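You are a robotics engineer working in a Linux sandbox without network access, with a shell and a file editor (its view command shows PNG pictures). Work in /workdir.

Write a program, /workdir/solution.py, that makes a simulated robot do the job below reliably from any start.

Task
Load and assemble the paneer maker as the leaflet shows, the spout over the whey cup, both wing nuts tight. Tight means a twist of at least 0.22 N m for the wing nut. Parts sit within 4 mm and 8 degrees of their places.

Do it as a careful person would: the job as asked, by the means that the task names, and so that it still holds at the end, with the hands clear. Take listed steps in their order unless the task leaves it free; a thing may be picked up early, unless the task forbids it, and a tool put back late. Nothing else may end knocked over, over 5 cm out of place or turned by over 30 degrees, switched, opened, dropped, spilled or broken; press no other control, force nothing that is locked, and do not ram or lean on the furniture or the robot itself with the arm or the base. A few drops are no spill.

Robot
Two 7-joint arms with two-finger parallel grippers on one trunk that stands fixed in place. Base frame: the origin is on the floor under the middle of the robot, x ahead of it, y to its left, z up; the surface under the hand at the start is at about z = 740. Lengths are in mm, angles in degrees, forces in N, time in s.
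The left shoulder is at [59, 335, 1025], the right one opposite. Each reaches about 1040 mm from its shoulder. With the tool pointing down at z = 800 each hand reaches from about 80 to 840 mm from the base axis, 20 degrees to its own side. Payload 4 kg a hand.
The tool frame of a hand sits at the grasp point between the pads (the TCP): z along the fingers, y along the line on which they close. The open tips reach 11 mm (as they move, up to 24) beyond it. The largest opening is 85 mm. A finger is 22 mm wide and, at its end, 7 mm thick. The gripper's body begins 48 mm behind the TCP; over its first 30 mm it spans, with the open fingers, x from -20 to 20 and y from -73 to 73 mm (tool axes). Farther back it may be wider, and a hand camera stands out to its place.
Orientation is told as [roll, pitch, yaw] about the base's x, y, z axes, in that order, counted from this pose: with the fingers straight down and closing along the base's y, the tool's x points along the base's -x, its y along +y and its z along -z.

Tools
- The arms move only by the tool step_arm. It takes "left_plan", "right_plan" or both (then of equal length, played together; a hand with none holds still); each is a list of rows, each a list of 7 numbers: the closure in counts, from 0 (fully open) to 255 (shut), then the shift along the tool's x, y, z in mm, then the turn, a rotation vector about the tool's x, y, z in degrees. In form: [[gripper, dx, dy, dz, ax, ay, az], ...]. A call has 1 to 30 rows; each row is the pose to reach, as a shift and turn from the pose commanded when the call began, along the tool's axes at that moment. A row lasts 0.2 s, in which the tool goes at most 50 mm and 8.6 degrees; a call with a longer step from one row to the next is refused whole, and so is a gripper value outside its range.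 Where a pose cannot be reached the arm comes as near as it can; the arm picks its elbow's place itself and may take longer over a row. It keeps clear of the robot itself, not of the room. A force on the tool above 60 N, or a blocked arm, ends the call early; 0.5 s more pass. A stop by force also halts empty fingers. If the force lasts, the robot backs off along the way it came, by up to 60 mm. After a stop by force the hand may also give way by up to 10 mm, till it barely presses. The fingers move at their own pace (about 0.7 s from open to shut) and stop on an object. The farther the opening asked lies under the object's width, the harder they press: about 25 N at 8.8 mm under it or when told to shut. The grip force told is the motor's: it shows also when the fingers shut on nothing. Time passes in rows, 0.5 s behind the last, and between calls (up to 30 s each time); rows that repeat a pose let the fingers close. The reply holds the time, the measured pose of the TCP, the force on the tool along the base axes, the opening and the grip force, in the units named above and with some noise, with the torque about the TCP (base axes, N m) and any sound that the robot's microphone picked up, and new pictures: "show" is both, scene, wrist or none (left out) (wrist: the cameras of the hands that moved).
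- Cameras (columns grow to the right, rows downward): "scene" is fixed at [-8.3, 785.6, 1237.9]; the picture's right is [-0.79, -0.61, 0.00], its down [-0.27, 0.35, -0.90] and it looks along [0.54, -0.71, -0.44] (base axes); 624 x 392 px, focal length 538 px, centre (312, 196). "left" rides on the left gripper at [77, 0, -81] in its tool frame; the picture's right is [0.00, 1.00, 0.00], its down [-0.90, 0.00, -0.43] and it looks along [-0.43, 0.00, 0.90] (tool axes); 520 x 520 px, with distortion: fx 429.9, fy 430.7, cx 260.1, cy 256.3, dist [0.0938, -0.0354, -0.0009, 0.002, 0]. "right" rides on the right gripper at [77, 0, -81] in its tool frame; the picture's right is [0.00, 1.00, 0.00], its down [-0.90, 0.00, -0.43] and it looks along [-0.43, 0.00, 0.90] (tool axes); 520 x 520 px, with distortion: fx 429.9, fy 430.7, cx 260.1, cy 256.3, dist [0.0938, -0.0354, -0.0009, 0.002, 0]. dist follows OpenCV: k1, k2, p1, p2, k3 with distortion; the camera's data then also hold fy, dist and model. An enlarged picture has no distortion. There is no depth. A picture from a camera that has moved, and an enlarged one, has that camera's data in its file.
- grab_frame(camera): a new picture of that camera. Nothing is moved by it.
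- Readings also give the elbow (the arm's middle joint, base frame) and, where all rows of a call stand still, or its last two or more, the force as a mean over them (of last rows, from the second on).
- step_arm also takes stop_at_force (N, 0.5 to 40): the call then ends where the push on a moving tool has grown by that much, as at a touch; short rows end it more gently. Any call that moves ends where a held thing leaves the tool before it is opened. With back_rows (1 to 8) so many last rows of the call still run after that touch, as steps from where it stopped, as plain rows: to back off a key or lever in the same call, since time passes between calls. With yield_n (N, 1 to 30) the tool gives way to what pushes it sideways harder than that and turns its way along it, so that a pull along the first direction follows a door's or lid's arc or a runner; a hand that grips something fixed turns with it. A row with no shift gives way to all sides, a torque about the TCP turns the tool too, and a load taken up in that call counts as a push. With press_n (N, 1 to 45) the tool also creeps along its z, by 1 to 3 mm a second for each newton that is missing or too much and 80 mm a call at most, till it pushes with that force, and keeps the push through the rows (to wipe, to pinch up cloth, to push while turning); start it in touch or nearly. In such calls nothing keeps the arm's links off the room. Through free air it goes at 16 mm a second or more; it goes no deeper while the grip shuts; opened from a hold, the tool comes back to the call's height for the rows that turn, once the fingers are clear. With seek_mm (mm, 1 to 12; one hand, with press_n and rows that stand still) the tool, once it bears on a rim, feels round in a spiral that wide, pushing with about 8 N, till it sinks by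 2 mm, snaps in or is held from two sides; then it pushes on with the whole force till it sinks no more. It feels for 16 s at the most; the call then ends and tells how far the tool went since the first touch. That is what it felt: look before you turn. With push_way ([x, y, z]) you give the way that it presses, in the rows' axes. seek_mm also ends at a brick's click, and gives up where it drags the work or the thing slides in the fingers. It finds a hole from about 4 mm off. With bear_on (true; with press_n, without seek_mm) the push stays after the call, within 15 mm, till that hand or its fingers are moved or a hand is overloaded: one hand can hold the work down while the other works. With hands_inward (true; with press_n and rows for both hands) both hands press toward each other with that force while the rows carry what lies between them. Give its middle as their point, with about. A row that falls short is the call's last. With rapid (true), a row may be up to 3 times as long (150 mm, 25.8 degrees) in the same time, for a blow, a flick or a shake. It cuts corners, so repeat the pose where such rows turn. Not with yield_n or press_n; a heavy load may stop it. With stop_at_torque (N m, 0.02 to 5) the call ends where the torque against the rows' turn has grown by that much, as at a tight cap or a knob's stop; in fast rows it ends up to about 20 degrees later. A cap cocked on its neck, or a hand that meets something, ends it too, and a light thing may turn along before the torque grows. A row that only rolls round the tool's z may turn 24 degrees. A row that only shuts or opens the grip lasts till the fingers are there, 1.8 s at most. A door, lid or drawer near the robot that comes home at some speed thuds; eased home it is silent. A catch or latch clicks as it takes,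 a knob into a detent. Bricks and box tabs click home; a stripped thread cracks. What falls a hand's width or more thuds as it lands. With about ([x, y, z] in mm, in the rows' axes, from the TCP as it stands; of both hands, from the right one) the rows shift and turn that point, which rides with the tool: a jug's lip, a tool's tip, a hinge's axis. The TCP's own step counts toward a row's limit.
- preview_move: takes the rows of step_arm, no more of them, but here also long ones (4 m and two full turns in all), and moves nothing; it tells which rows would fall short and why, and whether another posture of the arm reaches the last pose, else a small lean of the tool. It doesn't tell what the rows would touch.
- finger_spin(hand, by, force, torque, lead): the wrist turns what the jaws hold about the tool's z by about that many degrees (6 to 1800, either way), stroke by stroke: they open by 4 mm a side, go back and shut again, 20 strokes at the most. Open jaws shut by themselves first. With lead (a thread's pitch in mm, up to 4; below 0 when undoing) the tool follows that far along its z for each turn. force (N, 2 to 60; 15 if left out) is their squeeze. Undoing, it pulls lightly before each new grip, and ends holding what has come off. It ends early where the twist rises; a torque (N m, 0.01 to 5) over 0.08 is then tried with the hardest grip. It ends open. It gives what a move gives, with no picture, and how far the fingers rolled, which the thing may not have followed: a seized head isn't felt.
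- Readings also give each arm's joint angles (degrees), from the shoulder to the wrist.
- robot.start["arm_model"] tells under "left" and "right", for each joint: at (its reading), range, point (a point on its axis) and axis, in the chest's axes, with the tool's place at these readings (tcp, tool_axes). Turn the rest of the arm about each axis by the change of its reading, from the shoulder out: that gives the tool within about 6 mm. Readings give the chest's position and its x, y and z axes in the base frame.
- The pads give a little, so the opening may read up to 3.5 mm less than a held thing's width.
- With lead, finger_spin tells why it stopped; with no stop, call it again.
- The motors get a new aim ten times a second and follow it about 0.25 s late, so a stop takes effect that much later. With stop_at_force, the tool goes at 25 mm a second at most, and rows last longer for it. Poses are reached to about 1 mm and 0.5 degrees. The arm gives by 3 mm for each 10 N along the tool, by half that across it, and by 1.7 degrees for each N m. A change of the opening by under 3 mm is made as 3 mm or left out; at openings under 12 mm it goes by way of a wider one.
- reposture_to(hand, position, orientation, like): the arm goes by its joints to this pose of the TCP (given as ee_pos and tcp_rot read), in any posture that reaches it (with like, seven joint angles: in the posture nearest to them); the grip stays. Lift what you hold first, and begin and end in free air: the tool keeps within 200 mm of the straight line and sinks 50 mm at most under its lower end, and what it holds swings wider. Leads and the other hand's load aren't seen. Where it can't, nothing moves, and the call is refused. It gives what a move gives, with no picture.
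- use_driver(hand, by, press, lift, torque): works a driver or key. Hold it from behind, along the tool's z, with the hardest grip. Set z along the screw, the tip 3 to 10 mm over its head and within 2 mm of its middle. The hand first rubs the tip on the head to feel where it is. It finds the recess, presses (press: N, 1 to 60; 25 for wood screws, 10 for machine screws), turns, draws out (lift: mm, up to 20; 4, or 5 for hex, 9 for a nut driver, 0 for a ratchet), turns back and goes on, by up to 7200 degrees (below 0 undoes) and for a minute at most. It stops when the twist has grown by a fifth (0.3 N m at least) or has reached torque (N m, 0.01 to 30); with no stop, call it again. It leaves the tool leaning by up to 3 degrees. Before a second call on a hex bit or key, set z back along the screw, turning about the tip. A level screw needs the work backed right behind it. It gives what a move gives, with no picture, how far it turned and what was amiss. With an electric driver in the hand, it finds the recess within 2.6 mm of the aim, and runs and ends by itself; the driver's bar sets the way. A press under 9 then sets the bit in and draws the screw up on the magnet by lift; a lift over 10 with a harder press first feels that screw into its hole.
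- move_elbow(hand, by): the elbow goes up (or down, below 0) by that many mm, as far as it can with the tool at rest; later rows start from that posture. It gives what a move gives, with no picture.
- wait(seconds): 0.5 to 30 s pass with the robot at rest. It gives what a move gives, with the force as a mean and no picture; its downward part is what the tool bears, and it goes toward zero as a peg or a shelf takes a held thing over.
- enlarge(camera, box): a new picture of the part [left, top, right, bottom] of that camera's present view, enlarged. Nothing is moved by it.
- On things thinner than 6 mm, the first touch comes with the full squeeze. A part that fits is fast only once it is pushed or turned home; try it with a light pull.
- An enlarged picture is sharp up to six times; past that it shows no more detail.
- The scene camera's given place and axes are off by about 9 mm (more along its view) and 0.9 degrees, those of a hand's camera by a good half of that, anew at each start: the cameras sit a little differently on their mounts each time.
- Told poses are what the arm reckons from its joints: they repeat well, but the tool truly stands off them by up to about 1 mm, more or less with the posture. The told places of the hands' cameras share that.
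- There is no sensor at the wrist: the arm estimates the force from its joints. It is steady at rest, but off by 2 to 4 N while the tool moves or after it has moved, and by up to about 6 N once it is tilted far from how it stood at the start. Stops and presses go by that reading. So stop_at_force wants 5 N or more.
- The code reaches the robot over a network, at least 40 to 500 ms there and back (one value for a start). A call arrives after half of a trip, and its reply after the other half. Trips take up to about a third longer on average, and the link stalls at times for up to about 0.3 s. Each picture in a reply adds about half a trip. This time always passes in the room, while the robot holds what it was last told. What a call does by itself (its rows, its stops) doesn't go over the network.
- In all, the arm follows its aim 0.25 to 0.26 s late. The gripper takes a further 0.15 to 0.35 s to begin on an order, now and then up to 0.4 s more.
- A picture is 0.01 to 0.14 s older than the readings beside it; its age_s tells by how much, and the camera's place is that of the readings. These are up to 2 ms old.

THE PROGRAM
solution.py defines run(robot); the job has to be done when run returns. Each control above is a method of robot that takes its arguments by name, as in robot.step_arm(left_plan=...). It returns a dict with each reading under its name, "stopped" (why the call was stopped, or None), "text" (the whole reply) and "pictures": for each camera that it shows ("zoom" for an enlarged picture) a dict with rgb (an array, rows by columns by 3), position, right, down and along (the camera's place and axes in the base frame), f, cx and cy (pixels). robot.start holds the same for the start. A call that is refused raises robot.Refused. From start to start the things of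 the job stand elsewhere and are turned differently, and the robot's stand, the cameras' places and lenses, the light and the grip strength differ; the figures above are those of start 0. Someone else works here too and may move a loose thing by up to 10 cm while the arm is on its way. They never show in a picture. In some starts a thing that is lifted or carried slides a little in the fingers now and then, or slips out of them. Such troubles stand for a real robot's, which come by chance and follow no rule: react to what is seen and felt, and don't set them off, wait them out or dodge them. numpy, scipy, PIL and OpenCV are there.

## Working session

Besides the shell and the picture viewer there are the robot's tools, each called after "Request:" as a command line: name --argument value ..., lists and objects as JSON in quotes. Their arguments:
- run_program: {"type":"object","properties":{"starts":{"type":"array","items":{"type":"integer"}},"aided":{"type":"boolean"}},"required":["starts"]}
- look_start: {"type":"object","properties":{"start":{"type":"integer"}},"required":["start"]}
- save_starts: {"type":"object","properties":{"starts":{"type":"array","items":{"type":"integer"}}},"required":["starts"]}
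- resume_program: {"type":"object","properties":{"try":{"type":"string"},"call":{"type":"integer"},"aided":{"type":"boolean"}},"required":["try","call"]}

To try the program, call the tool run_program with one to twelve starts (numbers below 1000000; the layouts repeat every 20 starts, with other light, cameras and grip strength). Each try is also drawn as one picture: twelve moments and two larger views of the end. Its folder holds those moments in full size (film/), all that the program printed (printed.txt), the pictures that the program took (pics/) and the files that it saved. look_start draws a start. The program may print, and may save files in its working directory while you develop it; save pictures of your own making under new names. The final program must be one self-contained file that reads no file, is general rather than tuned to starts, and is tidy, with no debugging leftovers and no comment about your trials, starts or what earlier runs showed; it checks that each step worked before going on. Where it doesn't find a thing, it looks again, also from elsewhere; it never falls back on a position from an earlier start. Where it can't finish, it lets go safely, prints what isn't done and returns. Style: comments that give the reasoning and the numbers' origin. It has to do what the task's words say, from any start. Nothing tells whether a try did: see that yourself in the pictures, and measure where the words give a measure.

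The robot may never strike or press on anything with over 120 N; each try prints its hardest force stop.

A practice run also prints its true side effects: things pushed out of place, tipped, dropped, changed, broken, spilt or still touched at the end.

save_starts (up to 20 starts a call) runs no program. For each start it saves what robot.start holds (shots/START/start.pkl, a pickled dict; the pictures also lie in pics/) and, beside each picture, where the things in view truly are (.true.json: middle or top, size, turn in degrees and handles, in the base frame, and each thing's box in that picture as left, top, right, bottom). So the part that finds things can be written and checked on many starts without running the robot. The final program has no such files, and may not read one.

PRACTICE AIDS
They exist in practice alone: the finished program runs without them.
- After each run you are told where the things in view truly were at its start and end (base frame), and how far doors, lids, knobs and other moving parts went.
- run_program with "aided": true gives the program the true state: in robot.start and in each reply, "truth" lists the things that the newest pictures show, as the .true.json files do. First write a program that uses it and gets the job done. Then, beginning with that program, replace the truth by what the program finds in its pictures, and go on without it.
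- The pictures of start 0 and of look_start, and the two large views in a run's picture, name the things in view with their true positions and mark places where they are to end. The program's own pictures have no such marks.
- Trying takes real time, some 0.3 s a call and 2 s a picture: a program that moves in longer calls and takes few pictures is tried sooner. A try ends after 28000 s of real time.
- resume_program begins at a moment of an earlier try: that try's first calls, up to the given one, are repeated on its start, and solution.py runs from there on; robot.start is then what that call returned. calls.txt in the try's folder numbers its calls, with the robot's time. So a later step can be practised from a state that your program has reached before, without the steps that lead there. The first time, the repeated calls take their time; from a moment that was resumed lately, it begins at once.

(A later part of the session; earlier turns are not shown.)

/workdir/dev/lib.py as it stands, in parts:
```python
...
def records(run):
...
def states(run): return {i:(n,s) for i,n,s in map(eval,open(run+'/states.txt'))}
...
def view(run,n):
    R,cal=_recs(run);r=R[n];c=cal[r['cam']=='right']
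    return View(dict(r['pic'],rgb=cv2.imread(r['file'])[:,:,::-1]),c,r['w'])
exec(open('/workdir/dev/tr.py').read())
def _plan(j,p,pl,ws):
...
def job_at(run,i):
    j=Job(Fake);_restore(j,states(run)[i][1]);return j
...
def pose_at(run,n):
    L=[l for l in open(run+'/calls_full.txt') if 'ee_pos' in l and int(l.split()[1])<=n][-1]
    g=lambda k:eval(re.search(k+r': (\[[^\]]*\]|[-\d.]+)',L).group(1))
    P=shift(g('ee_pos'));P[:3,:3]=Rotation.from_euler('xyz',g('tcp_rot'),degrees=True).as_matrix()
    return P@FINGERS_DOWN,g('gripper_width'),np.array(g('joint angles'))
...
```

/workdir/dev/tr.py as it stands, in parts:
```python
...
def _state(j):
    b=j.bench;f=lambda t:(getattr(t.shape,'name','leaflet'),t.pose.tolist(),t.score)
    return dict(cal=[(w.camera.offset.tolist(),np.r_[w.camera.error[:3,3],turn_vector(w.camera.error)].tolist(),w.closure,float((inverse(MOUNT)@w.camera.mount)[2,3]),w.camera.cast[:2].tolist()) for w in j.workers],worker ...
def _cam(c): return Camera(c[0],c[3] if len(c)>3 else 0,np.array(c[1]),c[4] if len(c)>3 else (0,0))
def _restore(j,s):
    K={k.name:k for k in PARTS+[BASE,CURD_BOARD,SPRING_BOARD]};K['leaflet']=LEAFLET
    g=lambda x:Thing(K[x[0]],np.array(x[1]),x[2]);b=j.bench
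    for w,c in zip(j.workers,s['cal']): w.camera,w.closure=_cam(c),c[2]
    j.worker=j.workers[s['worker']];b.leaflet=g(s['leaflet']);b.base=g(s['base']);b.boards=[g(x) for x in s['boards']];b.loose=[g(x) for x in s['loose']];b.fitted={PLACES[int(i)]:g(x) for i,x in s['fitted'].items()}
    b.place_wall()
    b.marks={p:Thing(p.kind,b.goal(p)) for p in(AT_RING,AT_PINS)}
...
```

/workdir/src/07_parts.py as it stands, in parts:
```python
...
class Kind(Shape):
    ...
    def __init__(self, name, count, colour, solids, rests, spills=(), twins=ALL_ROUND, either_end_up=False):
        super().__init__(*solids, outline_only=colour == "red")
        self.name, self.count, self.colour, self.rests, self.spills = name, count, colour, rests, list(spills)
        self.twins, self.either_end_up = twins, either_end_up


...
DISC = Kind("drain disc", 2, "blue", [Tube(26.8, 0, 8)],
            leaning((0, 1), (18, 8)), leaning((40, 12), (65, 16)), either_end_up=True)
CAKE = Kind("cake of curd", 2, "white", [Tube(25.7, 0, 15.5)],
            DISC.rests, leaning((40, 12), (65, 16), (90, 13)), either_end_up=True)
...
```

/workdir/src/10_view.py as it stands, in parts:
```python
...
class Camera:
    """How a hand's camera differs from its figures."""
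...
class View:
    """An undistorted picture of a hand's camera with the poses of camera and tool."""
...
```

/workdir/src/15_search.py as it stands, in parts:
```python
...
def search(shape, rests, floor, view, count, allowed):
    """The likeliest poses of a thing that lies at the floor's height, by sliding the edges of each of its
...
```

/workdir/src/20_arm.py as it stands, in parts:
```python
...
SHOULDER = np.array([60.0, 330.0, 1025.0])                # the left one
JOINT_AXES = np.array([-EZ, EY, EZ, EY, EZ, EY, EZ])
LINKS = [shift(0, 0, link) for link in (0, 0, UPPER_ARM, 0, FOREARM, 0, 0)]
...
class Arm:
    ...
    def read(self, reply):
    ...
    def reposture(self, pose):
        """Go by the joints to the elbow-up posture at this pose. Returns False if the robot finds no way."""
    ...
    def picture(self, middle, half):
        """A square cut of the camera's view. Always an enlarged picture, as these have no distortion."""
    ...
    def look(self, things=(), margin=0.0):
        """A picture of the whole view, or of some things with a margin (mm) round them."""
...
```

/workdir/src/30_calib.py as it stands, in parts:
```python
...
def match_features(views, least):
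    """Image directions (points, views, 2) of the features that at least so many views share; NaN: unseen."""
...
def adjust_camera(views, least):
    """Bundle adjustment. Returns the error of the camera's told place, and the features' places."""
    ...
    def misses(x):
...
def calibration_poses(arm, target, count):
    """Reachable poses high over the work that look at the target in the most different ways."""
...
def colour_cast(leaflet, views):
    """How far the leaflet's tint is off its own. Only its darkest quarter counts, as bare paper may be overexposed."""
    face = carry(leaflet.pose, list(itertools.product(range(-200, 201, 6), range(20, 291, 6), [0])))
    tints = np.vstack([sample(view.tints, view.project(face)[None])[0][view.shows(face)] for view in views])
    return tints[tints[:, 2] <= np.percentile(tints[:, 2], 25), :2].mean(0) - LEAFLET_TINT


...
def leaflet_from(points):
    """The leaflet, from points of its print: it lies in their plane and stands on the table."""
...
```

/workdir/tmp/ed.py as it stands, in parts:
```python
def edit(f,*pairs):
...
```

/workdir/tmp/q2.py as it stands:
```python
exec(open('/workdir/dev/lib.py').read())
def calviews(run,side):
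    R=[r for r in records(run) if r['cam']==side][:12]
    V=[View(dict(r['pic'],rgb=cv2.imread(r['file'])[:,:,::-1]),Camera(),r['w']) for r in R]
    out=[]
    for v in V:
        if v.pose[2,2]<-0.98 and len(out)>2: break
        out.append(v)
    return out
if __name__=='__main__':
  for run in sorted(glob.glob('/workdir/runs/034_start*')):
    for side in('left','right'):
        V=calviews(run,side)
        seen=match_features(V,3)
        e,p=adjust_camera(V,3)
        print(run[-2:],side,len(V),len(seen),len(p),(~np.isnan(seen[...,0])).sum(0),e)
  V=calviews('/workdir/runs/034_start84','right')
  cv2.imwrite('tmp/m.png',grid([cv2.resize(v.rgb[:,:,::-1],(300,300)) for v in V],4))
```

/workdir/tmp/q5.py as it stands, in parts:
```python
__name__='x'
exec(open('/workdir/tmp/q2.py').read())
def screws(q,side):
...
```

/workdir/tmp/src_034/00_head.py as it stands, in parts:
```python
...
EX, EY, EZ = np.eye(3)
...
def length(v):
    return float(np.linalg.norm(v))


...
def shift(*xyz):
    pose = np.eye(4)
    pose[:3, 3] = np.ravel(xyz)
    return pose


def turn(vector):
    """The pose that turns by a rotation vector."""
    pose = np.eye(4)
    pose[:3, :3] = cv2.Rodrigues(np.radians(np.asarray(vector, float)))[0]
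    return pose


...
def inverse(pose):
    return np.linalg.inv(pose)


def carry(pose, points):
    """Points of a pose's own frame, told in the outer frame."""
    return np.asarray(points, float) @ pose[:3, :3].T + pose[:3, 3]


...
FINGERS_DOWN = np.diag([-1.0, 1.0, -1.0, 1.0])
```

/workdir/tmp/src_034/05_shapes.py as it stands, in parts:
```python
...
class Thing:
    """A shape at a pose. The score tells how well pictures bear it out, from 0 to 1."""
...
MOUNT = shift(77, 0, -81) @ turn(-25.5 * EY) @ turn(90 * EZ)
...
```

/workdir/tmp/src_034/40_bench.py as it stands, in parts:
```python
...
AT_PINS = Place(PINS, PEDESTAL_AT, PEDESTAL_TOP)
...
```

```bash
cd /workdir && cp -r src tmp/src_041 && cat > tmp/e1.py <<'EOF'
import sys
sys.path.insert(0,'/workdir/tmp'); from ed import edit
edit('00_head','''def turn_vector(pose):''','''def shift_and_turn(six):
    return shift(six[:3]) @ turn(six[3:])


def turn_vector(pose):''')
edit('10_view','''    def __init__(self, offset=(0, 0, 0), advance=0.0, error=np.zeros(6), cast=(0, 0)):
        """offset: how far the frame that the camera is told in stands off the one that the tool is told in.
        advance: how much farther along its view it is told than MOUNT says.
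''','''    def __init__(self, offset=(0, 0, 0), seat=(0, 0, 0), error=np.zeros(6), cast=(0, 0)):
        """offset: how far the frame that the camera is told in stands off the one that the tool is told in.
        seat: how far off MOUNT it is told to sit, in its own axes.
''','''MOUNT @ shift(0, 0, advance)
        self.error = shift(error[:3]) @ turn(error[3:])''','''MOUNT @ shift(seat)
        self.error = shift_and_turn(error)''',
'''    def __init__(self, picture, camera, opening):
        self.camera = camera
        self.told = np.eye(4)
        self.told[:3] = np.column_stack([picture[k] for k in ("right", "down", "along", "position")])
        self.told[:3, 3] -= camera.offset
''','''    def __init__(self, picture, camera, opening, correction):
        self.camera = camera
        told = np.vstack([np.column_stack([picture[k] for k in ("right", "down", "along", "position")]), (0, 0, 0, 1)])
        self.told = correction @ shift(-camera.offset) @ told
''')
edit('20_arm','''        self.closure = 0.0
        self.read(robot.start)
        self.aim = self.pose
''','''        self.zero_errors = np.zeros(7)      # of the joints' readings
        self.correction = np.eye(4)         # what these make of a told pose in the present posture
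        self.closure, self.aim = 0.0, np.eye(4)
        self.read(robot.start)
        self.aim = self.pose
''',
'''        self.stopped = reply.get("stopped")
        pose = shift''','''        self.stopped = reply.get("stopped")
        self.joints = np.array(reply[self.side + "_joint angles"], float)
        before, self.correction = self.correction, shift_and_turn(self.zero_errors @ self.joint_motions())
        self.aim = self.correction @ inverse(before) @ self.aim
        pose = shift''',
'''        self.pose = pose @ FINGERS_DOWN
''','''        self.pose = self.correction @ pose @ FINGERS_DOWN
''',
'''        self.joints = np.array(reply[self.side + "_joint angles"], float)
        return reply
''','''        return reply

    def joint_motions(self):
        """How a degree of each joint moves the hand, as a shift and a turn about the base's origin."""
        frames, axes = joint_frames(self.joints)
        points, axes = carry(self.mirror, frames[:-1, :3, 3]), self.sign * carry(self.mirror, axes)
        return np.hstack([np.radians(np.cross(points, axes)), axes])
''',
'''                frames = np.array(list(itertools.accumulate(
                    (turn(angle * axis) @ link for angle, axis, link in zip(joints, JOINT_AXES, LINKS)),
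                    np.matmul, initial=shift(SHOULDER))))
                axes = np.einsum("nij,nj->ni", frames[:-1, :3, :3], JOINT_AXES)
''','''                frames, axes = joint_frames(joints)
''',
'''class Arm:
''','''def joint_frames(joints):
    """The left arm's frames from shoulder to wrist, and its joints' axes."""
    frames = np.array(list(itertools.accumulate((turn(angle * axis) @ link for angle, axis, link
                                                 in zip(joints, JOINT_AXES, LINKS)), np.matmul, initial=shift(SHOULDER))))
    return frames, np.einsum("nij,nj->ni", frames[:-1, :3, :3], JOINT_AXES)


class Arm:
''',
'''self.aim @ shift(rows[-1][:3]) @ turn(rows[-1][3:])''','''self.aim @ shift_and_turn(rows[-1])''',
'''self.aim = self.pose if self.stopped else pose''','''self.aim = self.pose if self.stopped else self.correction @ pose''',
'''View(picture, self.camera, self.opening)''','''View(picture, self.camera, self.opening, self.correction)''')
edit('30_calib','''def adjust_camera(views, least):
    """Bundle adjustment. Returns the error of the camera's told place, and the features' places."""
    seen = match_features(views, least)
    told = np.array([view.told for view in views])
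    # The mount is off by some 5 mm, more along its view, and 0.5 degrees; single poses by a twentieth of that.
    spread = np.r_[5.0, 5.0, 10.0, [0.5] * 3, ([0.2] * 3 + [0.03] * 3) * len(views)]
''','''def adjust_camera(views, motions, least):
    """Bundle adjustment. Returns the errors of the camera's told place and of the joints' zeros, and the
    features' places. motions: how the joints moved the hand at each view."""
    seen = match_features(views, least)
    # The mount is off by some 5 mm, more along its view, and 0.5 degrees. The joints' zeros put the tool
    # off by about 1 mm, which is 0.08 degrees at arm's length. A single pose is steady to 0.1 mm.
    spread = np.r_[5.0, 5.0, 10.0, [0.5] * 3, [0.08] * 7, ([0.1] * 3 + [0.015] * 3) * len(views)]
''',
'''        cameras = told @ np.array([shift(e[:3]) @ turn(e[3:]) for e in x[:6] + x[6:].reshape(-1, 6)])
''','''        cameras = np.array([shift_and_turn(x[6:13] @ motion) @ view.told @ shift_and_turn(x[:6] + own)
                            for view, motion, own in zip(views, motions, x[13:].reshape(-1, 6))])
''',
'''    return x[:6], misses(x)[1]''','''    return x[:6], x[6:13], misses(x)[1]''',
('def calibrate(arm):','def leaflet_from'),'''def calibrate(arm):
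    """Find the errors of camera and joints, and the camera's tint, from the leaflet. Returns points of its print."""
    views, motions, offsets = [], [], []

    def look_from(poses):
        for pose in poses:
            if arm.reposture(pose):
                told = arm.pose[:3, 3]
                views.append(arm.look())
                motions.append(arm.joint_motions())
                offsets.append(views[-1].tool[:3, 3] - told)

    # Two looks across the table show roughly where the leaflet stands.
    look_from(shift(520, arm.sign * y, 1120) @ turn(-arm.sign * y / 10 * EZ) @ turn(-25 * EY)
              @ FINGERS_DOWN @ turn(-arm.sign * 30 * EZ) for y in (190, 90))
    look_from(calibration_poses(arm, np.median(adjust_camera(views, motions, 2)[2], 0), 6)[::-1])
    error, zero_errors, points = adjust_camera(views, motions, 3)
    cast = colour_cast(leaflet_from(points), views)
    look_from([arm.parking])      # a quite different direction tells the camera's offset from its seat
    rates = np.vstack([np.hstack([np.eye(3), view.told[:3, :3]]) for view in views])
    offset, seat = np.linalg.lstsq(rates, np.ravel(offsets), rcond=None)[0].reshape(2, 3)
    arm.camera, arm.zero_errors = Camera(offset, seat, error, cast), zero_errors
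    return points


''')
EOF
python3 tmp/e1.py; cat tmp/ed.py; sed -n '/^def calibrate/,/^def leaflet_from/p' src/30_calib.py | tail -8; grep -n "def fit" -A0 src/*.py; cat build.sh; cat tmp/cals.py
```

```text
def edit(f,*pairs):
    f=f if '/' in f else '/workdir/src/'+f+'.py';s=open(f).read()
    for a,b in zip(pairs[::2],pairs[1::2]):
        if isinstance(a,tuple):
            i=s.index(a[0]);j=s.index(a[1],i) if a[1] else len(s);s=s[:i]+b+s[j:]
        else:
            assert a in s,(f,a);s=s.replace(a,b)
    open(f,'w').write(s)
    look_from([arm.parking])      # a quite different direction tells the camera's offset from its seat
    rates = np.vstack([np.hstack([np.eye(3), view.told[:3, :3]]) for view in views])
    offset, seat = np.linalg.lstsq(rates, np.ravel(offsets), rcond=None)[0].reshape(2, 3)
    arm.camera, arm.zero_errors = Camera(offset, seat, error, cast), zero_errors
    return points


def leaflet_from(points):
src/10_view.py:159:def fit(thing, views, others, reach, spread, axes=np.eye(3)):
--
src/60_worker.py:227:        def fitted(sunk, swung, reach, spread):
--
src/70_job.py:277:    def fit_part(self, place):
#!/bin/bash
# build.sh [dev files...]
cd /workdir; cat src/*.py "$@" > solution.py; python3 -m py_compile solution.py
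exec(open('/workdir/dev/lib.py').read())
for run in sorted(glob.glob('/workdir/runs/%s_start*'%sys.argv[1])):
    if not os.path.exists(run+'/states.txt'): continue
    ex=events(run,'examine')
    for i,c in enumerate(states(run)[0][1]['cal']):
        names=[k.name for k in LAID_OUT[[CURD_BOARD,SPRING_BOARD][i]]]
        g=[float(l.split()[-1]) for n,l in ex if any(k in l for k in names)]
        z=[vec(l,'off')[2] for n,l in events(run,'inspect') if any(k in l for k in names)]
        h=[vec(l,' d')[0] for n,l in events(run,'hold') if any(k in l for k in names)]
        print(run.split('start')[1],'lr'[i],np.round(c[0],1),'adv %.1f'%(c[3] if len(c)>3 else 0),'ez %.1f'%c[1][2],np.round(c[4:],2),'gap %.1f+-%.1f'%(np.median(g or [0]),np.std(g or [0])),'insp z %.1f'%np.median(z or [0]),'hold x %.1f'%np.median(h or [0]))
```

```bash
cd /workdir && cat > tmp/e2.py <<'EOF'
import sys
sys.path.insert(0,'/workdir/tmp'); from ed import edit
edit('/workdir/dev/tr.py','float((inverse(MOUNT)@w.camera.mount)[2,3]),w.camera.cast[:2].tolist())','(inverse(MOUNT)@w.camera.mount)[:3,3].tolist(),w.camera.cast[:2].tolist(),w.zero_errors.tolist())',
'c[3] if len(c)>3 else 0,','(c[3] if isinstance(c[3],list) else (0,0,c[3])) if len(c)>3 else (0,0,0),',
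'w.camera,w.closure=_cam(c),c[2]','w.camera,w.closure=_cam(c),c[2];w.zero_errors=np.array(c[5] if len(c)>5 else [0.]*7);w.read(w.robot.start)')
edit('/workdir/dev/lib.py','''    return View(dict(r['pic'],rgb=cv2.imread(r['file'])[:,:,::-1]),c,r['w'])''','''    a=_arm(run,r['cam']);a.joints=[q for m,s,q in _jl(run) if m<=n and s==r['cam']][-1]
    return View(dict(r['pic'],rgb=cv2.imread(r['file'])[:,:,::-1]),c,r['w'],shift_and_turn(a.zero_errors@a.joint_motions()))
@functools.cache
def _arm(run,side): return job_at(run,min(states(run))).workers[side=='right']
@functools.cache
def _jl(run):
    return [(int(l.split()[1]),'left' if 'left' in l.split('=>')[0] else 'right',np.array(eval(re.search(r'joint angles: (\\[[^\\]]*\\])',l).group(1)))) for l in open(run+'/calls_full.txt') if 'ee_pos' in l]''')
edit('/workdir/tmp/q2.py',"Camera(),r['w'])","Camera(),r['w'],np.eye(4))")
edit('/workdir/tmp/cals.py',"'adv %.1f'%(c[3] if len(c)>3 else 0)","'seat',np.round(c[3],1)","np.round(c[4:],2)","np.round(c[4],2),'q %.2f'%np.abs(c[5:] or [0]).max()")
EOF
python3 tmp/e2.py; cat tmp/offs.py; export OMP_NUM_THREADS=1 OPENBLAS_NUM_THREADS=1
cat > tmp/q7.py <<'EOF'
import sys;args=sys.argv[1:];sys.argv=sys.argv[:1]
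__name__='x'
exec(open('/workdir/tmp/q2.py').read())
for run in sorted(glob.glob('/workdir/runs/041_start*')):
  for side in('left','right'):
    V=calviews(run,side);N=[r['n'] for r in records(run) if r['cam']==side][:len(V)]
    off=np.array([v.tool[:3,3]-pose_at(run,n)[0][:3,3] for v,n in zip(V,N)])
    rates = np.vstack([np.hstack([np.eye(3), view.told[:3, :3]]) for view in V])
    x=np.linalg.lstsq(rates,off.ravel(),rcond=None)[0]
    rot=np.array([turn_vector(inverse(pose_at(run,n)[0])@v.tool) for v,n in zip(V,N)])
    print(run[-3:],side[0],x,'res %.2f'%(rates@x-off.ravel()).std(),'rot',rot.mean(0),rot.std(0))
    if run.endswith('134') and side=='left':
        a=_arm(run,side);M=[]
        for n in N: a.joints=pose_at(run,n)[2];M.append(a.joint_motions())
        t=time.time();print(adjust_camera(V,M,3)[:2],time.time()-t);print(adjust_camera(V[:2],M[:2],2)[:2])
EOF
python3 tmp/q7.py;python3 tmp/q5.py 041_start134:left
```

```text
import re,glob,sys,collections,numpy as np
D=collections.defaultdict(list)
for d in sorted(sum((glob.glob('/workdir/runs/'+a+'*') for a in sys.argv[1:]),[])):
    for l in open(d+'/out.txt'):
        m=re.search(r'===== (\d+)',l)
        if m: k=int(m[1])
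        m=re.search(r'inspect (.*) s=([\d.]+) off \[(.*)\] tilt ([\d.]+)',l)
        if m:
            o=np.array(m[3].split(),float)
            if np.linalg.norm(o)<5: D[k,m[1]].append((np.hypot(*o[:2]),o[2],float(m[4]),float(m[2])))
for k in sorted(D):
    a=np.array(D[k]);print(k,len(a),'xy top',np.sort(a[:,0])[-3:].round(1),'z %.1f..%.1f'%(a[:,1].min(),a[:,1].max()),'tilt %.1f'%a[:,2].max(),'smin %.2f'%a[:,3].min())
102 l [ 0.09 -0.2   1.07 -0.07  0.18  0.29] res 0.20 rot [ 0.02 -0.01  0.03] [0.06 0.06 0.04]
102 r [ 0.33 -0.75 -0.23 -0.14  0.2   0.01] res 0.15 rot [-0.01 -0.03  0.01] [0.04 0.06 0.06]
106 l [ 0.3   0.1   0.83 -0.15  0.25  9.81] res 0.17 rot [-0.02  0.05  0.06] [0.09 0.06 0.04]
106 r [ 0.55 -0.72 -0.71 -0.07 -0.   -0.09] res 0.26 rot [-0.02  0.07  0.09] [0.07 0.09 0.03]
108 l [-0.68 -0.35  0.8   0.05  0.29 -0.06] res 0.14 rot [ 0.05  0.03 -0.09] [0.03 0.03 0.02]
108 r [-1.    0.09 -0.77 -0.    0.21 -0.31] res 0.20 rot [ 0.04  0.02 -0.08] [0.06 0.04 0.03]
126 l [-0.48 -0.42  0.76 -0.05  0.12 -0.13] res 0.18 rot [-0.04  0.    0.06] [0.08 0.08 0.04]
126 r [-1.23 -0.22 -0.66 -0.07  0.24 -0.  ] res 0.22 rot [-0.05  0.    0.05] [0.08 0.06 0.03]
129 l [-0.53  0.48  1.04  0.1   0.38  0.26] res 0.26 rot [0.01 0.04 0.02] [0.06 0.06 0.04]
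129 r [-0.11  0.99 -0.43 -0.12  0.22  0.3 ] res 0.17 rot [0.02 0.06 0.04] [0.04 0.07 0.06]
131 l [-0.86  0.03  0.77  0.01  0.39 -0.06] res 0.19 rot [ 0.04  0.04 -0.02] [0.04 0.05 0.04]
131 r [-0.68  0.59 -0.91  0.19  0.23 -0.27] res 0.17 rot [ 0.02  0.01 -0.06] [0.05 0.05 0.04]
134 l [ 0.42  0.47  0.84 -0.02  0.3  -0.12] res 0.13 rot [-0.02  0.01  0.03] [0.05 0.05 0.03]
(array([ 3.28, -1.62, -3.96, -0.41, -0.51, -0.23]), array([ 0.  , -0.1 , -0.05, -0.04, -0.17,  0.03,  0.  ])) 2.8227157592773438
(array([ 2.53,  0.8 , -0.08, -0.05, -0.64, -1.66]), array([-0.  ,  0.03,  0.02,  0.02,  0.02,  0.01, -0.02]))
134 r [ 1.31  0.14 -1.14  0.02  0.23 -0.58] res 0.20 rot [-0.02  0.02  0.02] [0.06 0.07 0.03]
175 l [ 0.15  0.3   0.67  0.09  0.24 -0.13] res 0.23 rot [ 0.01  0.03 -0.04] [0.04 0.03 0.05]
175 r [ 0.39 -0.24 -0.26 -0.02 -1.73  0.33] res 0.20 rot [ 0.01  0.01 -0.03] [0.05 0.02 0.04]
t84 l [ 0.37  0.13  0.85  0.    0.16 -0.06] res 0.18 rot [0.02 0.01 0.02] [0.04 0.01 0.05]
t84 r [ 0.66 -0.26 -0.42  0.08  0.27  6.46] res 0.28 rot [-0.   -0.   -0.02] [0.06 0.04 0.03]
t90 l [-0.88 -0.16  0.89  0.06  0.14 -0.03] res 0.13 rot [0.02 0.06 0.01] [0.05 0.07 0.04]
t90 r [-1.05  0.39 -1.18  0.02  0.24 -0.45] res 0.12 rot [0.02 0.01 0.02] [0.06 0.07 0.04]
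041_start134:left none [ 2.88 -1.8  -0.5  -0.4  -0.56 -0.27] [-0. -0. -0. -0. -0.  0.  0.] chi 188 res 0.171
041_start134:left joints [ 3.29 -1.65 -3.9  -0.41 -0.51 -0.25] [-0.   -0.11 -0.05 -0.03 -0.17  0.03  0.  ] chi 3 res 0.172
041_start134:left baserot [ 2.79 -1.68 -0.97 -0.42 -0.59  0.01] [-0.35  0.14  0.29] chi 26 res 0.171
```

```bash
cd /workdir && export OMP_NUM_THREADS=1 OPENBLAS_NUM_THREADS=1; cat tmp/bias.py; python3 tmp/bias.py 041 | tail -30; cat tmp/show.sh tmp/calls.sh
```

```text
exec(open('/workdir/dev/lib.py').read())
D=collections.defaultdict(list)
for run in sorted(r for b in sys.argv[1:] for r in glob.glob('/workdir/runs/%s_start*'%b)):
    if not os.path.exists(run+'/states.txt'): continue
    S=states(run)
    if 9 not in S: continue
    b=job_at(run,8).bench;line=[]
    for i in range(1,8):
        e=lambda w:[(n,l) for n,l in events(run,w) if S[i][0]<n<=S[i+1][0]][-1]
        T=pose_at(run,e('lower')[0])[0];A=level_axes(T)
        off=b.base.pose[:3,:3]@vec(e('inspect')[1],'off')
        ab=b.fitted[PLACES[i]].pose[:3,3]-(b.base.pose@PLACES[i].pose)[:3,3]
        D[i].append([*(A@off),*(A@ab),*vec(e('goal')[1],'d(tool)')[:2],*vec(e('hold')[1],' d')]);line.append(ab[:2].round(1))
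    if '041' in run or len(sys.argv)==2: print(run.split('start')[1],'h %.0f'%heading(A[0]),*line)
for i,d in D.items(): print(i,PLACES[i].kind.name[:11],'rel,abs,goal,hold',np.median(d,0).round(1),np.std(d,0).round(1))
102 h -43 [1.2 0.3] [ 2.1 -0.3] [ 2.6 -0.7] [ 2.9 -0.8] [ 3.3 -0.1] [2.7 0.1] [ 2.  -0.2]
106 h -14 [-1.  -0.4] [-0.3  0.5] [ 0.2 -1.5] [0.5 1.3] [0.7 0.7] [1.  1.6] [1.  1.6]
108 h -41 [1.1 0.7] [ 0.4 -0.4] [ 1.  -0.7] [0.8 0. ] [ 1.3 -0.4] [0.  0.8] [0.1 0.6]
126 h -14 [-0.5 -0.7] [-0.2 -0.2] [-1.2  0.3] [0.  0.2] [-0.7  0.1] [-0.5  0.6] [-0.4  0.9]
129 h -27 [ 0.5 -1.1] [ 0.6 -0.1] [ 0.4 -0.3] [ 0.7 -0.8] [ 0.8 -0.8] [ 1.1 -1.1] [ 1.4 -1.4]
131 h -54 [ 0.9 -0.1] [-0.  -0.5] [-0.1 -1.9] [ 0.4 -1.2] [-0.5 -1.1] [ 0.9 -1.6] [ 1.1 -1.9]
134 h -61 [ 0.5 -0.1] [0.4 0. ] [ 0.6 -0.5] [2.  0.5] [ 1.8 -0.2] [1.6 1.7] [4.  1.7]
175 h -45 [-0.7 -0.4] [-0.1 -0.6] [ 1.2 -0.7] [-1.  -0.8] [-0.4 -1.1] [-0.1 -0.6] [-0.4 -0.9]
84 h -31 [ 0.4 -0.4] [ 0.4 -0.3] [ 1.3 -0.5] [0.  0.5] [1.  1.3] [-0.3  0.9] [0.1 0.7]
90 h -48 [-0.7 -0.8] [-0.  -0.6] [ 0.4 -1.6] [ 0.9 -0.7] [ 0.6 -0.8] [-0.2 -0.1] [-0.  -0.3]
1 drip dish rel,abs,goal,hold [ 0.5  0.1  0.7 -0.1  0.2 -0.   0.7  0.   0. ] [0.6 0.8 0.4 0.6 0.6 0.5 1.7 0.1 0.6]
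2 drain disc rel,abs,goal,hold [ 0.2 -0.2  0.3 -0.1  0.1 -0.  -0.2  0.   0. ] [0.4 0.7 0.4 0.7 0.4 0.2 0.2 0.1 0.4]
3 cake of cur rel,abs,goal,hold [ 0.5 -0.1  0.8 -0.5 -0.1  0.  -0.8 -0.   0. ] [1.  0.5 1.2 0.8 0.2 0.2 0.8 0.2 0.8]
4 drain disc rel,abs,goal,hold [ 0.4 -0.   0.4 -0.  -0.1 -0.1 -0.1 -0.   0. ] [0.6 0.7 1.  1.  0.3 0.4 0.4 0.1 0.3]
5 cake of cur rel,abs,goal,hold [ 0.5 -0.2  1.  -0.6 -0.1 -0.  -0.7  0.   0. ] [0.5 0.4 0.8 0.9 0.3 0.3 0.7 0.2 0.5]
6 cheese hoop rel,abs,goal,hold [-0.6 -0.4 -0.3 -0.3 -0.4  0.1 -0.2  0.   0. ] [0.7 0.4 1.1 0.9 0.3 0.3 0.3 0.1 0.2]
7 follower rel,abs,goal,hold [ 0.3  0.   0.4 -0.6 -0.  -0.2 -0.2  0.   0. ] [0.3 0.7 0.9 1.4 0.2 0.2 0.6 0.1 1. ]
#!/bin/bash
# show.sh run fromstep tostep [pattern to drop]
sed -n "/===== $2 /,/===== $3 /p" runs/$1/out.txt | grep -Ev "\] (mark|base|pregrasp${4:+|$4})" | sed -E 's/ t[0-9]+ c[0-9]+//; s/ +/ /g; s/ q \[.*//' | cut -c1-130
#!/bin/bash
# calls.sh run from to
awk -v a=$2 -v b=$3 '$2>=a && $2<=b' runs/$1/calls_full.txt | grep -v enlarge | sed -E "s/^## //; s/step_arm \{'[a-z]+_plan': \(([0-9]+), \[([0-9]+).0, .*, ([-0-9]+)\.[0-9]+\]\)[^}]*\}/r\1 g\2 \3/; s/=> t: [0-9.]+ \| ee_pos://; s/\| (tcp_rot|mean force|joint angles|stops so far)[^|]*//g; s/wrist_force/F/; s/ft_torque/T/; s/gripper_width/w/; s/gripper_force/g/; s/[,:]//g; s/ \| / /g" | cut -c1-${4:-130}
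```

```bash
cd /workdir && cat src/07_parts.py src/50_plan.py
```

```text
# ---------------------------------------------------------------- the paneer maker
# Sizes as measured on the parts. Each has its origin in the middle of its underside, z up.

TABLE, BOARD_THICKNESS = 740.0, 10.0
SLAB_TOP, PEDESTAL_TOP, SHOULDER_TOP, POST_TOP = 20.0, 50.0, 138.0, 212.0
PEDESTAL_AT, RING_AT = np.array([0.0, 25.0]), np.array([0.0, -58.0])
POSTS_AT = np.array([[80.0, 25.0], [-80.0, 25.0]])
PINS_AT = 49.8 * level([45, 135, 225, 315])[:, :2]      # round the dish
DISH_FLOOR, THREAD = 3.5, 27.0      # the floor's thickness, and the length of a post's thread
HUB_RADIUS = 7.7
WING = np.array([(7.3, 3), (14, 3.8), (19.8, 11.5), (19.3, 17.6), (17.2, 19.7), (12.6, 19.4), (7.3, 11)])


def leaning(*rings):
    """Orientations of a round part: for each (tilt, count), so many directions of that tilt."""
    return [turn(tilt * way) for tilt, count in rings for way in level(np.arange(count) * 360 / count)]


def headed(headings, firsts=(np.eye(4),)):
    return [turn(a * EZ) @ first for first in firsts for a in headings]


ALL_ROUND = np.array(headed(np.arange(0, 360, 7.5)))
EITHER_WAY = np.array(headed((0, 180)))
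ONE_WAY = np.array(headed((0,)))


class Kind(Shape):
    """A kind of thing. rests: the orientations in which it is laid out, flat or propped on a board's edge.
    spills: those that it can have after a fall. twins: the turns after which it looks the same."""

    def __init__(self, name, count, colour, solids, rests, spills=(), twins=ALL_ROUND, either_end_up=False):
        super().__init__(*solids, outline_only=colour == "red")
        self.name, self.count, self.colour, self.rests, self.spills = name, count, colour, rests, list(spills)
        self.twins, self.either_end_up = twins, either_end_up


BASE = Kind("base", 1, "wood",
            [box((-105, 105), (-95, 95), (0, SLAB_TOP)),
             Tube(53.8, SLAB_TOP, PEDESTAL_TOP, bevel=0.6, at=PEDESTAL_AT),
             Tube(25.5, SLAB_TOP, SLAB_TOP + 6, bore=22.6, at=RING_AT),
             *[Tube(2.6, PEDESTAL_TOP, PEDESTAL_TOP + 8.5, at=PEDESTAL_AT + at) for at in PINS_AT],
             *[Tube(7, SLAB_TOP, SHOULDER_TOP, at=at) for at in POSTS_AT],
             *[Tube(4, SHOULDER_TOP, POST_TOP, bevel=1, at=at) for at in POSTS_AT]],
            headed(range(0, 360, 5)))
CURD_BOARD = Kind("curd board", 1, "green", [box((-140, 140), (-125, 125), (0, BOARD_THICKNESS))],
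                  headed(range(-24, 25, 3)))
SPRING_BOARD = Kind("spring board", 1, "wood",
                    [*CURD_BOARD.solids, *[Tube(3.3, BOARD_THICKNESS, 22, at=(-100, y)) for y in (30, 85)]],
                    CURD_BOARD.rests)
CUP = Kind("whey cup", 1, "steel", [Tube(20.5, 0.5, 24.5, bore=18.9), Tube(20, 0, 2)],
           leaning((0, 1), (18, 8)), leaning((40, 12), (90, 24), (180, 1)))
DISH = Kind("drip dish", 1, "steel",
            [Tube(46, 0, 15.5, bore=43.4), Tube(43.4, 0, DISH_FLOOR), box((-8, 8), (-68, -45), (0, DISH_FLOOR)),
             box((-9.8, -8), (-68, -45), (0, 11)), box((8, 9.8), (-68, -45), (0, 11))],
            headed(range(0, 360, 12), leaning((0, 1), (12, 4))), headed(range(0, 360, 12), leaning((24, 6))), ONE_WAY)
DISC = Kind("drain disc", 2, "blue", [Tube(26.8, 0, 8)],
            leaning((0, 1), (18, 8)), leaning((40, 12), (65, 16)), either_end_up=True)
CAKE = Kind("cake of curd", 2, "white", [Tube(25.7, 0, 15.5)],
            DISC.rests, leaning((40, 12), (65, 16), (90, 13)), either_end_up=True)
HOOP = Kind("cheese hoop", 1, "white", [Tube(31, 0, 62, bore=27.9, bore_bevel=0.9)],
            leaning((0, 1), (10, 6), (20, 12)), leaning((75, 24), (90, 25)), either_end_up=True)
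FOLLOWER = Kind("follower", 1, "yellow", [Tube(26.8, 0, 8, bevel=0.6), Tube(13, 8, 26), Tube(24.8, 26, 36, bevel=0.6)],
                HOOP.rests, leaning((40, 12), (90, 24), (180, 1)))
BAR = Kind("press bar", 1, "wood",
           [box((-100, 100), (-16, 16), (0, 14)), *[Tube(4.95, 0, 14, at=(x, 0)) for x, _ in POSTS_AT]],
           headed(range(0, 180, 4)), headed(range(0, 360, 4), [turn(8 * EY), turn(20 * EY), turn(90 * EX)]),
           EITHER_WAY, either_end_up=True)
SEAT = Kind("spring seat", 2, "black", [Tube(13, 0, 8, bore=4.6, bore_bevel=0.8)],
            leaning((0, 1), (25, 8), (42, 12), (60, 16)), leaning((90, 9)), either_end_up=True)
SPRING = Kind("press spring", 2, "red", [Tube(8.3, 0, 30, bevel=1.3)],
              leaning((0, 1), (25, 6), (65, 12), (90, 15)), either_end_up=True)
WASHER = Kind("thick washer", 2, "brass", [Tube(11.5, 0, 5, bore=4.6, bore_bevel=0.5)],
              SEAT.rests, SEAT.spills, either_end_up=True)
NUT = Kind("wing nut", 2, "steel",
           [Tube(HUB_RADIUS, 0, 11.5, bore=4.2, bore_bevel=0.8),
            *[Prism(WING, -1.8, 1.8, side @ turn(90 * EX)) for side in EITHER_WAY]],
           headed(range(0, 180, 12)) + headed(range(0, 360, 12), [turn(90 * EX)]),
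           headed(range(0, 180, 15), leaning((25, 6), (180, 1)))
           + headed(range(0, 360, 15), [tilt @ turn(90 * EX) for tilt in leaning((25, 6))] + [turn(45 * EX)]),
           EITHER_WAY)
LAID_OUT = {CURD_BOARD: [DISH, HOOP, FOLLOWER, DISC, CAKE], SPRING_BOARD: [BAR, CUP, SPRING, SEAT, WASHER, NUT]}
PARTS = LAID_OUT[CURD_BOARD] + LAID_OUT[SPRING_BOARD]

RING = Shape(Tube(25.5, 0, 6, bore=22.6))
PINS = Shape(*[Tube(2.6, 0, 8.5, at=at) for at in PINS_AT])
SPOUT = Shape(*DISH.solids[2:])
POST_TIP = Shape(Tube(4, -THREAD, 0, bevel=1))
LEAFLET = Shape(box((-222, 222), (0, 312), (-3, 0)))
WALL = Shape(box((-1500, 1500), (-500, 0), (0, 2500)))
TABLE_TOP = Thing(Shape(box((0, 1500), (-1500, 1500), (-50, 0))), shift(0, 0, TABLE))


# ---------------------------------------------------------------- how to take hold

class Grip:
    """How a kind of part is held. width: across the jaws. top: the height of the gripped faces' upper end.
    bites: how far the tips reach down these faces, the best first. spots: where on the part, with a cost.
    asides: where along the pads. press: by how much less than the width the jaws are asked to shut;
    from 9 mm on they use their full force."""

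    def __init__(self, width, top, bites, spots=((0, np.eye(4)),), most_lean=150, asides=(0, 7, -7), press=11, soft=False):
        self.width, self.top, self.bites, self.spots = width, top, bites, spots
        self.most_lean, self.asides, self.soft, self.ask = most_lean, asides, soft, max(0, width - press)

    def styles(self):
        """(cost, tool pose in the part's frame), cheapest first. The hand may lean about the line on which
        the jaws close; a thin part is then taken near the pads' lower corner."""
        styles = []
        for (cost, spot), (rank, bite), lean, aside in itertools.product(
                self.spots, enumerate(self.bites), LEANS[np.abs(LEANS) <= self.most_lean], self.asides):
            beyond = max(bite / 2, 4 * (abs(lean) > 50))      # from the side, the tips must pass the part's middle
            pose = (spot @ shift(0, 0, self.top - bite / 2) @ turn(lean * EY) @ FINGERS_DOWN
                    @ shift(aside, 0, beyond - tip_reach(self.width)))
            styles.append((cost + 0.8 * rank + abs(aside) / 12 + min((lean / 25) ** 2, abs(lean) / 21), pose))
        return sorted(styles, key=lambda style: style[0])


LEANS = np.r_[-150:-30:15, -30:30:10, 30:151:15]
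GRIPS = {
    CUP: Grip(41, 24.5, (14, 10)),
    # The dish is wider than the jaws open, so they pinch its wall, away from the spout.
    DISH: Grip(3.6, 15.5, (10, 7.5), [(0, turn(a * EZ) @ shift(0, 43.8, 0) @ flip)
                                      for a in range(-150, 151, 15) for flip in EITHER_WAY], most_lean=20),
    DISC: Grip(53.6, 8, (6.5, 5, 3.5)),
    # Curd gives about 0.6 N for each millimetre and is spoilt from 7 N, so 5 mm hold it and do it no harm.
    CAKE: Grip(51.6, 15.5, (11.5, 10, 8), press=5, soft=True),
    HOOP: Grip(62, 62, (20, 12)),
    FOLLOWER: Grip(50, 36, (12, 8)),
    BAR: Grip(32, 14, (12, 9.5, 7), [(abs(x) / 25, shift(x, 0, 0)) for x in (0, 20, -20, 40, -40)], most_lean=60),
    SEAT: Grip(26, 8, (6.5, 5, 3.5)),
    SPRING: Grip(18, 30, (16, 12)),
    WASHER: Grip(23, 5, (3.8, 2.8)),
    NUT: Grip(39.6, 19.7, (13.5, 11, 8.5), [(0, turn(90 * EZ))])}      # by the ends of its wings
# Grips that only serve to lay a part elsewhere, the surest first. A lying nut tips onto one wing, which leaves a
# finger no room, so it is taken by its ends: best so deep that a pad sits squarely between the wings, else
# by its hub's rim. A bar that stands on its edge is taken by its broad faces.
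NUT_ENDS = [(0, shift(0, 0, 8.5) @ turn(90 * EX) @ flip) for flip in EITHER_WAY]
SIDE_GRIPS = {NUT: [Grip(17, HUB_RADIUS, (13, 12), NUT_ENDS, most_lean=20, asides=(0,), press=4),
                    Grip(16.5, HUB_RADIUS, (12, 9, 5), NUT_ENDS, most_lean=60, press=8)],
              BAR: [Grip(14, 16, (20,), [(0, shift(0, 0, 7) @ turn(90 * EX))], most_lean=30)]}
# Ways to come at a part: a cost, how far each finger stands off, and how askew the jaws are. They right the part.
APPROACHES = (0, 6.0, [0]), (1.5, 3.0, [0]), (3, 4.0, [6, -6])
ROUGH_APPROACHES = *APPROACHES, (5, 5.0, [14, -14]), (7, 6.0, [24, -24])

BACK_OFF = 42.0       # the hand waits and looks so far short of a grasp
LOOK_HEIGHT = 22.0    # from so far above its entry, a held part no longer hides the post under it
RELEASE = 1.5         # each finger opens so far to let go


def crowding(worker, pose, part, width, sweep):
    """A cost for how near the hand comes to other things while it holds a part; infinite where it touches."""
    bench = worker.bench
    slack = 2.0 * (part is worker.held)      # the plan's margins are there to be used once the part is in hand
    tips = Thing(fingers(width, sweep), pose)
    under = tips.gap(bench.firm)
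    if under + slack < 0.4:
        return np.inf
    beside = tips.gap([other for other in bench.loose if other is not part])
    above = min(thing.gap(bench.things(part)) for thing in (Thing(hand_body(width + 2 * sweep), pose), worker.forearm(pose)))
    if beside < 1 or above + slack < 4:
        return np.inf
    return 2 * (ramp(under, 0.4, -1.6) + ramp(beside, 10, 1) + ramp(above, 14, 2))


def easiest(worker, poses, passes, more_cost, limit):
    """(cost, pose) for the cheapest of these tool poses, if under the limit. The hand has to reach the
    poses that it passes on its way to each, too."""
    strain = np.max([worker.strain(some) for some in (poses, *passes)], 0)
    best = np.inf, None
    for index in np.argsort(strain):
        if strain[index] + 0.1 >= min(best[0], limit):
            break
        cost = strain[index] + more_cost(poses[index])
        if cost < min(best[0], limit):
            best = cost, poses[index]
    return best


def plan_release(worker, part, grip, style, place, limit=np.inf):
    """(cost, tool pose) for setting a part down at a place when it is held in this style."""
    goal = worker.bench.goal(place)
    poses = goal @ place.spins @ style

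    def more_cost(pose):      # the flatter the camera looks, the less it tells about where the place is
        slant = angle_between((pose @ MOUNT - goal)[:3, 3], EZ)
        return 3 * ramp(slant, 45, 90) * place.on_base + crowding(worker, pose, part, grip.width, RELEASE)

    return easiest(worker, poses, [shift(0, 0, place.entry + LOOK_HEIGHT) @ poses], more_cost, limit)


def right_way_up(part):
    """The part, told with its z upward if both of its ends are alike."""
    if part.shape.either_end_up and part.pose[2, 2] < 0:
        part.pose = part.pose @ turned_about(part.shape.middle, 180 * EX)
    return part


Plan = collections.namedtuple("Plan", "cost worker place grip style grasp sweep release")


def plan_transfer(worker, part, grip, place):
    """The cheapest way for a hand to take a part to a place in one grip; None if there is none.
    With no place, any way to get hold of the part will do."""
    kind = part.shape
    # Heights from different pictures disagree by a millimetre, so plan with the part right on its support.
    sink = np.clip(part.gap(worker.bench.firm), -3, 3)
    twins = shift(0, 0, -sink) @ part.pose @ kind.twins
    if kind.either_end_up and tilt_of(part.pose) > 60:
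        twins = np.vstack([twins, twins @ turned_about(kind.middle, 180 * EX)])
    pinch = (tip_reach(grip.width) - 3) * EZ
    best, limit = None, np.inf
    for cost, style in grip.styles:
        for penalty, sweep, skews in APPROACHES if place else ROUGH_APPROACHES:
            poses = np.vstack([twins @ style @ turned_about(pinch, skew * EX) for skew in skews])
            poses = poses[poses[:, 2, 2] < -0.45]
            if cost + penalty >= limit or not len(poses):
                continue
            taking, grasp = easiest(worker, poses, [poses @ shift(0, 0, -BACK_OFF), shift(0, 0, BACK_OFF) @ poses],
                                    lambda pose: penalty + worker.reluctance(pose) + crowding(worker, pose, part, grip.width, sweep),
                                    limit - cost)
            if grasp is not None:
                putting, release = plan_release(worker, part, grip, style, place, limit - cost - taking) if place else (0, grasp)
                if release is not None:
                    best = Plan(cost + taking + putting, worker, place, grip, style, shift(0, 0, sink) @ grasp, sweep, release)
                    limit = best.cost - 0.3      # only a clearly better way is worth more search
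                break
    return best


def way_out(bench, part, place):
    """A level way along which a part can slide to its place, or else into the open; None if there is none."""
    others = bench.things(part)

    def gap_at(way):
        return Thing(part.shape, shift(way + 3 * EZ) @ part.pose).gap(others)      # lifted off what it lies on

    def free(way):
        return (bench.on_table(part.middle + way - 18 * EX)
                and min(map(gap_at, spaced(0 * way, way, 4))) > min(gap_at(0 * way), 0) - 1)

    def hemmed_in(way):      # the share of the room that the hand needs which is taken, and a little for the way
        return (np.min([other.distance(funnel + way) for other in others], 0) < 1).mean() + length(way) / 1000

    home = (bench.goal(place) - part.pose)[:3, 3]
    if abs(home[2]) < 2.5 and length(home) < 25 and free(home):
        return home * [1, 1, 0]
    funnel = np.vstack([(part.shape.radius + out) * level(range(0, 360, 10)) + (*part.middle[:2], part.skin[:, 2].min() + up)
                        for out, up in ((2, 5), (12, 5), (22, 30), (50, 70), (50, 125))])
    ways = sorted(np.vstack([far * level(range(0, 360, 15)) for far in (10, 20, 35, 50)]), key=hemmed_in)
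    way = next(filter(free, ways), None)
    return way if way is not None and hemmed_in(way) < hemmed_in(0 * way) else None


def plan_drag(worker, part, way):
    """The cheapest way for a hand to press on a part's top and slide it so far; None if there is none."""
    top = min(part.skin, key=lambda point: length((point - part.middle)[:2]) - 4 * point[2])
    poses = shift(top) @ np.array([lean @ spin for lean in leaning((0, 1), (15, 8), (30, 12), (45, 12)) for spin in ALL_ROUND[::3]])
    poses = poses @ FINGERS_DOWN @ shift(0, 0, -tip_reach(0))
    cost, start = easiest(worker, poses, [shift(way) @ poses, shift(0, 0, 25) @ poses],
                          lambda pose: worker.reluctance(pose) + max(crowding(worker, shift(step) @ pose, part, 0, 0.0)
                                                                     for step in spaced(0 * way, way, 12)), np.inf)
    return None if start is None else Plan(cost, worker, None, None, None, start, 0.0, shift(way) @ start)


def as_it_lies(part):
    """The pose of a part that keeps its tilt, rests over the origin and has its top toward the robot."""
    pose = turn((180 - heading(part.pose[:, 2])) * EZ) @ shift(-part.middle) @ part.pose
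    return shift(0, 0, -carry(pose, part.shape.skin)[:, 2].min()) @ pose
```

```bash
cd /workdir && cat > tmp/e3.py <<'EOF'
import sys
sys.path.insert(0,'/workdir/tmp'); from ed import edit
edit('40_bench',('    def guides(self, place):','    def move_base'),'''    def at(self, place):
        """The feature or part at a place: as measured, or else where it should be."""
        return (self.marks | self.fitted).get(place) or Thing(place.kind, self.goal(place))

    def guides(self, place):
        return [self.at(guide) for guide in place.guides]

    def goal(self, place):
        if not place.on_base:
            return place.pose
        goal = self.base.pose @ place.pose
        # Errors would add up along the stack, so the pins have a say for each of its layers.
        guides = self.guides(place) + ([self.at(AT_PINS)] if place.kind in (DISC, CAKE) else [])
        if guides:
            goal[:2, 3] = np.mean([guide.pose[:2, 3] for guide in guides], 0)
        return goal

''')
EOF
python3 tmp/e3.py; tmp/show.sh 041_start134 15 17 | head -60; tmp/calls.sh 041_start134 592 612
```

```text
[584] step ===== 15 wing nut
[587] elbow (np.float64(93.43043436839491), array([-28.7, 46.9, -41.1, 80.4, 12. , 60.9, 82.1]))
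[590] examine wing nut s=0.54 [ 591.1 -276.4 757.5] tilt 91 moved [-2.39 1.14 -0.11] gap -0.1
[590] plan right cost 1.8 ASIDE side13 H [ 0.41 -8.5 18.85] lean 90 tilts 3 2 sweep 6.0
[595] grip left 0.0 w 18.4 g 17.7 miss [ 0.48 -0.41 -0.33] F [-1.2 0.7 1.2]
Trying again: the wing nut is not in the fingers.
[610] survey [ 441. -213. 871.]
 wing nut s=0.47 [ 581.5 -354.7 757.8] tilt 90 gap 0.1
 wing nut s=0.43 [ 474. -204.7 759.2] tilt 6 gap -1.5
[614] examine wing nut s=0.49 [ 579.1 -354. 757.8] tilt 91 moved [-2.38 0.77 -0.02] gap 0.2
[614] plan right cost 2.1 ASIDE side13 H [ 0.41 -8.5 18.85] lean 90 tilts 3 2 sweep 6.0
[619] grip left 0.0 w 18.0 g 17.9 miss [0.31 0.4 0.06] F [-1.6 1.4 0.1]
[622] hold wing nut s=0.57 d [ 0.29 -0.62 0.01] r [-0.3 0.06 -0.36]
[624] lower (0, 0) left 0.0 of 2 miss [ 0.77 -0.06 0.8 ] F [-1.4 2.2 0.6] 
[631] examine wing nut s=0.55 [ 441.9 -304.1 757.7] tilt 90 moved [ 0.96 -0.22 0.05] gap 0.1
[631] plan right cost 9.8 direct H [-6.38 0. 25.96] lean 60 tilts 36 60 sweep 6.0
[636] grip left 0.0 w 39.6 g 34.2 miss [ 0.02 -0.44 -0.06] F [-2.5 3.3 0.3]
Trying again: the wing nut is not in the fingers.
[651] survey [ 442. -303. 904.]
 wing nut s=0.49 [ 473.8 -203.7 758.7] tilt 1 gap -1.3
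 wing nut s=0.22 [ 469.6 -217.9 755.6] tilt 55 gap -4.6
[655] examine wing nut s=0.39 [ 473.8 -204.6 759.6] tilt 0 moved [-0.01 -0.9 0.91] gap -0.2
[655] plan right cost 7.0 direct H [-7. -0. 33.68] lean 0 tilts 6 0 sweep 4.0
[660] grip left 0.0 w 39.6 g 35.7 miss [ 0.23 -0.6 -0.36] F [-1.6 0.9 -0.7]
[665] hold wing nut s=0.33 d [ 0.42 -0.17 0.01] r [ 0.08 -0.31 -0.09]
[665] goal s= 0.71 d(tool) [ 0.65 -1.03 0.66]
[667] lower (0, 0) left 0.0 of 9.0 miss [ 0.05 -0.49 1.03] F [-0.8 -1. 3. ] 
[676] inspect wing nut s=0.53 off [ 0.05 0.01 -0.46] tilt 0.0
[676] step ===== 16 wing nut
[688] survey [ 442. -303. 904.]
 wing nut s=0.22 [ 469.6 -217.9 755.6] tilt 55 gap -4.6
[700] survey [ 567. -259. 751.]
 wing nut s=0.24 [ 764.3 -129.7 754.2] tilt 67 gap -1.5
[704] examine wing nut s=0.43 [ 779. -136.4 756.1] tilt 117 moved [14.72 -6.7 1.83] gap -1.5
Trying again: there is no way to take the wing nut.
[716] survey [577. 16. 846.]
 wing nut s=0.28 [576.9 45.7 793.2] tilt 118 gap -3.5
[720] examine wing nut s=0.15 [574.4 42.2 792.8] tilt 114 moved [-2.46 -3.49 -0.35] gap -4.9
Trying again: the wing nut is not where it seemed to be.
[733] survey [568. 329. 745.]
 wing nut s=0.16 [767.5 257.1 754.5] tilt 75 gap -1.5
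[746] survey [ 566. -409. 753.]
 wing nut s=0.16 [767.5 257.1 754.5] tilt 75 gap -1.5
[759] survey [569. 479. 743.]
 wing nut s=0.28 [768. 279.1 754.9] tilt 73 gap -1.4
[767] examine wing nut s=0.20 [775.7 258.7 736.3] tilt 94 moved [ 7.69 -20.37 -18.58] gap -11.5
Trying again: the wing nut is not where it seemed to be.
[779] survey [768. 279. 755.]
 wing nut s=0.17 [932.9 202.9 757.6] tilt 67 gap 6.8
[792] survey [ 717. -259. 751.]
 wing nut s=0.29 [ 576.1 -100.8 769.6] tilt 114 gap -0.1
[800] examine wing nut s=0.12 [ 602.3 -111.8 775.8] tilt 93 moved [ 26.18 -11.02 6.2 ] gap 8.3
Trying again: the wing nut is not where it seemed to be.
[812] survey [ 576. -101. 770.]
 wing nut s=0.38 [609.4 86.5 764.6] tilt 118 gap -3.0
[821] examine wing nut s=0.11 [616.7 59.7 763.1] tilt 89 moved [ 7.26 -26.8 -1.51] gap -4.7
Trying again: the wing nut is not where it seemed to be.
[833] survey [609. 87. 765.]
 wing nut s=0.21 [ 650.3 -121.6 750. ] tilt 26 gap -4.1
[845] survey [719. 329. 745.]
592 r16 g168 105  [594.8 -276.4 818.0] F [-1.3 2.6 -0.3] T [-0.37 -0.22 0.03] w 29.2 g 0.0 
594 r14 g168 0  [592.0 -275.9 776.8] F [-1.4 0.9 1.6] T [-0.09 -0.16 0.17] w 29.2 g 0.1 
595 r1 g216 0  [592.5 -276.2 776.0] F [-1.2 0.7 1.2] T [-0.09 -0.18 0.07] w 18.4 g 17.7 
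596 r6 g216 -0  [592.1 -276.3 818.6] F [-1.7 1.9 0.2] T [-0.19 -0.16 -0.14] w 18.4 g 18.1 
597 r15 g216 -16  [440.4 -211.8 889.8] F [-1.4 2.9 1.1] T [-0.3 -0.17 0.13] w 13.3 g 0.1 stopped in row 11 (right hand) the held t
598 r9 g216 -0  [522.4 -213.6 1076.6] F [-1.3 2.6 0.0] T [-0.31 -0.13 -0.04] w 13.3 g 0.0 
599 r1 g0 0  [522.2 -213.5 1076.2] F [-1.1 2.5 -0.1] T [-0.31 -0.1 -0.03] w 85.2 g 0.1 
605 r11 g0 -63  [343.4 -162.1 1066.4] F [-2.2 4.5 1.5] T [-0.43 -0.15 -0.31] w 85.2 g 0.1 
611 r12 g0 1  [563.9 -339.9 883.5] F [-1.8 1.3 0.3] T [-0.12 -0.24 0.05] w 85.2 g 0.0 
```

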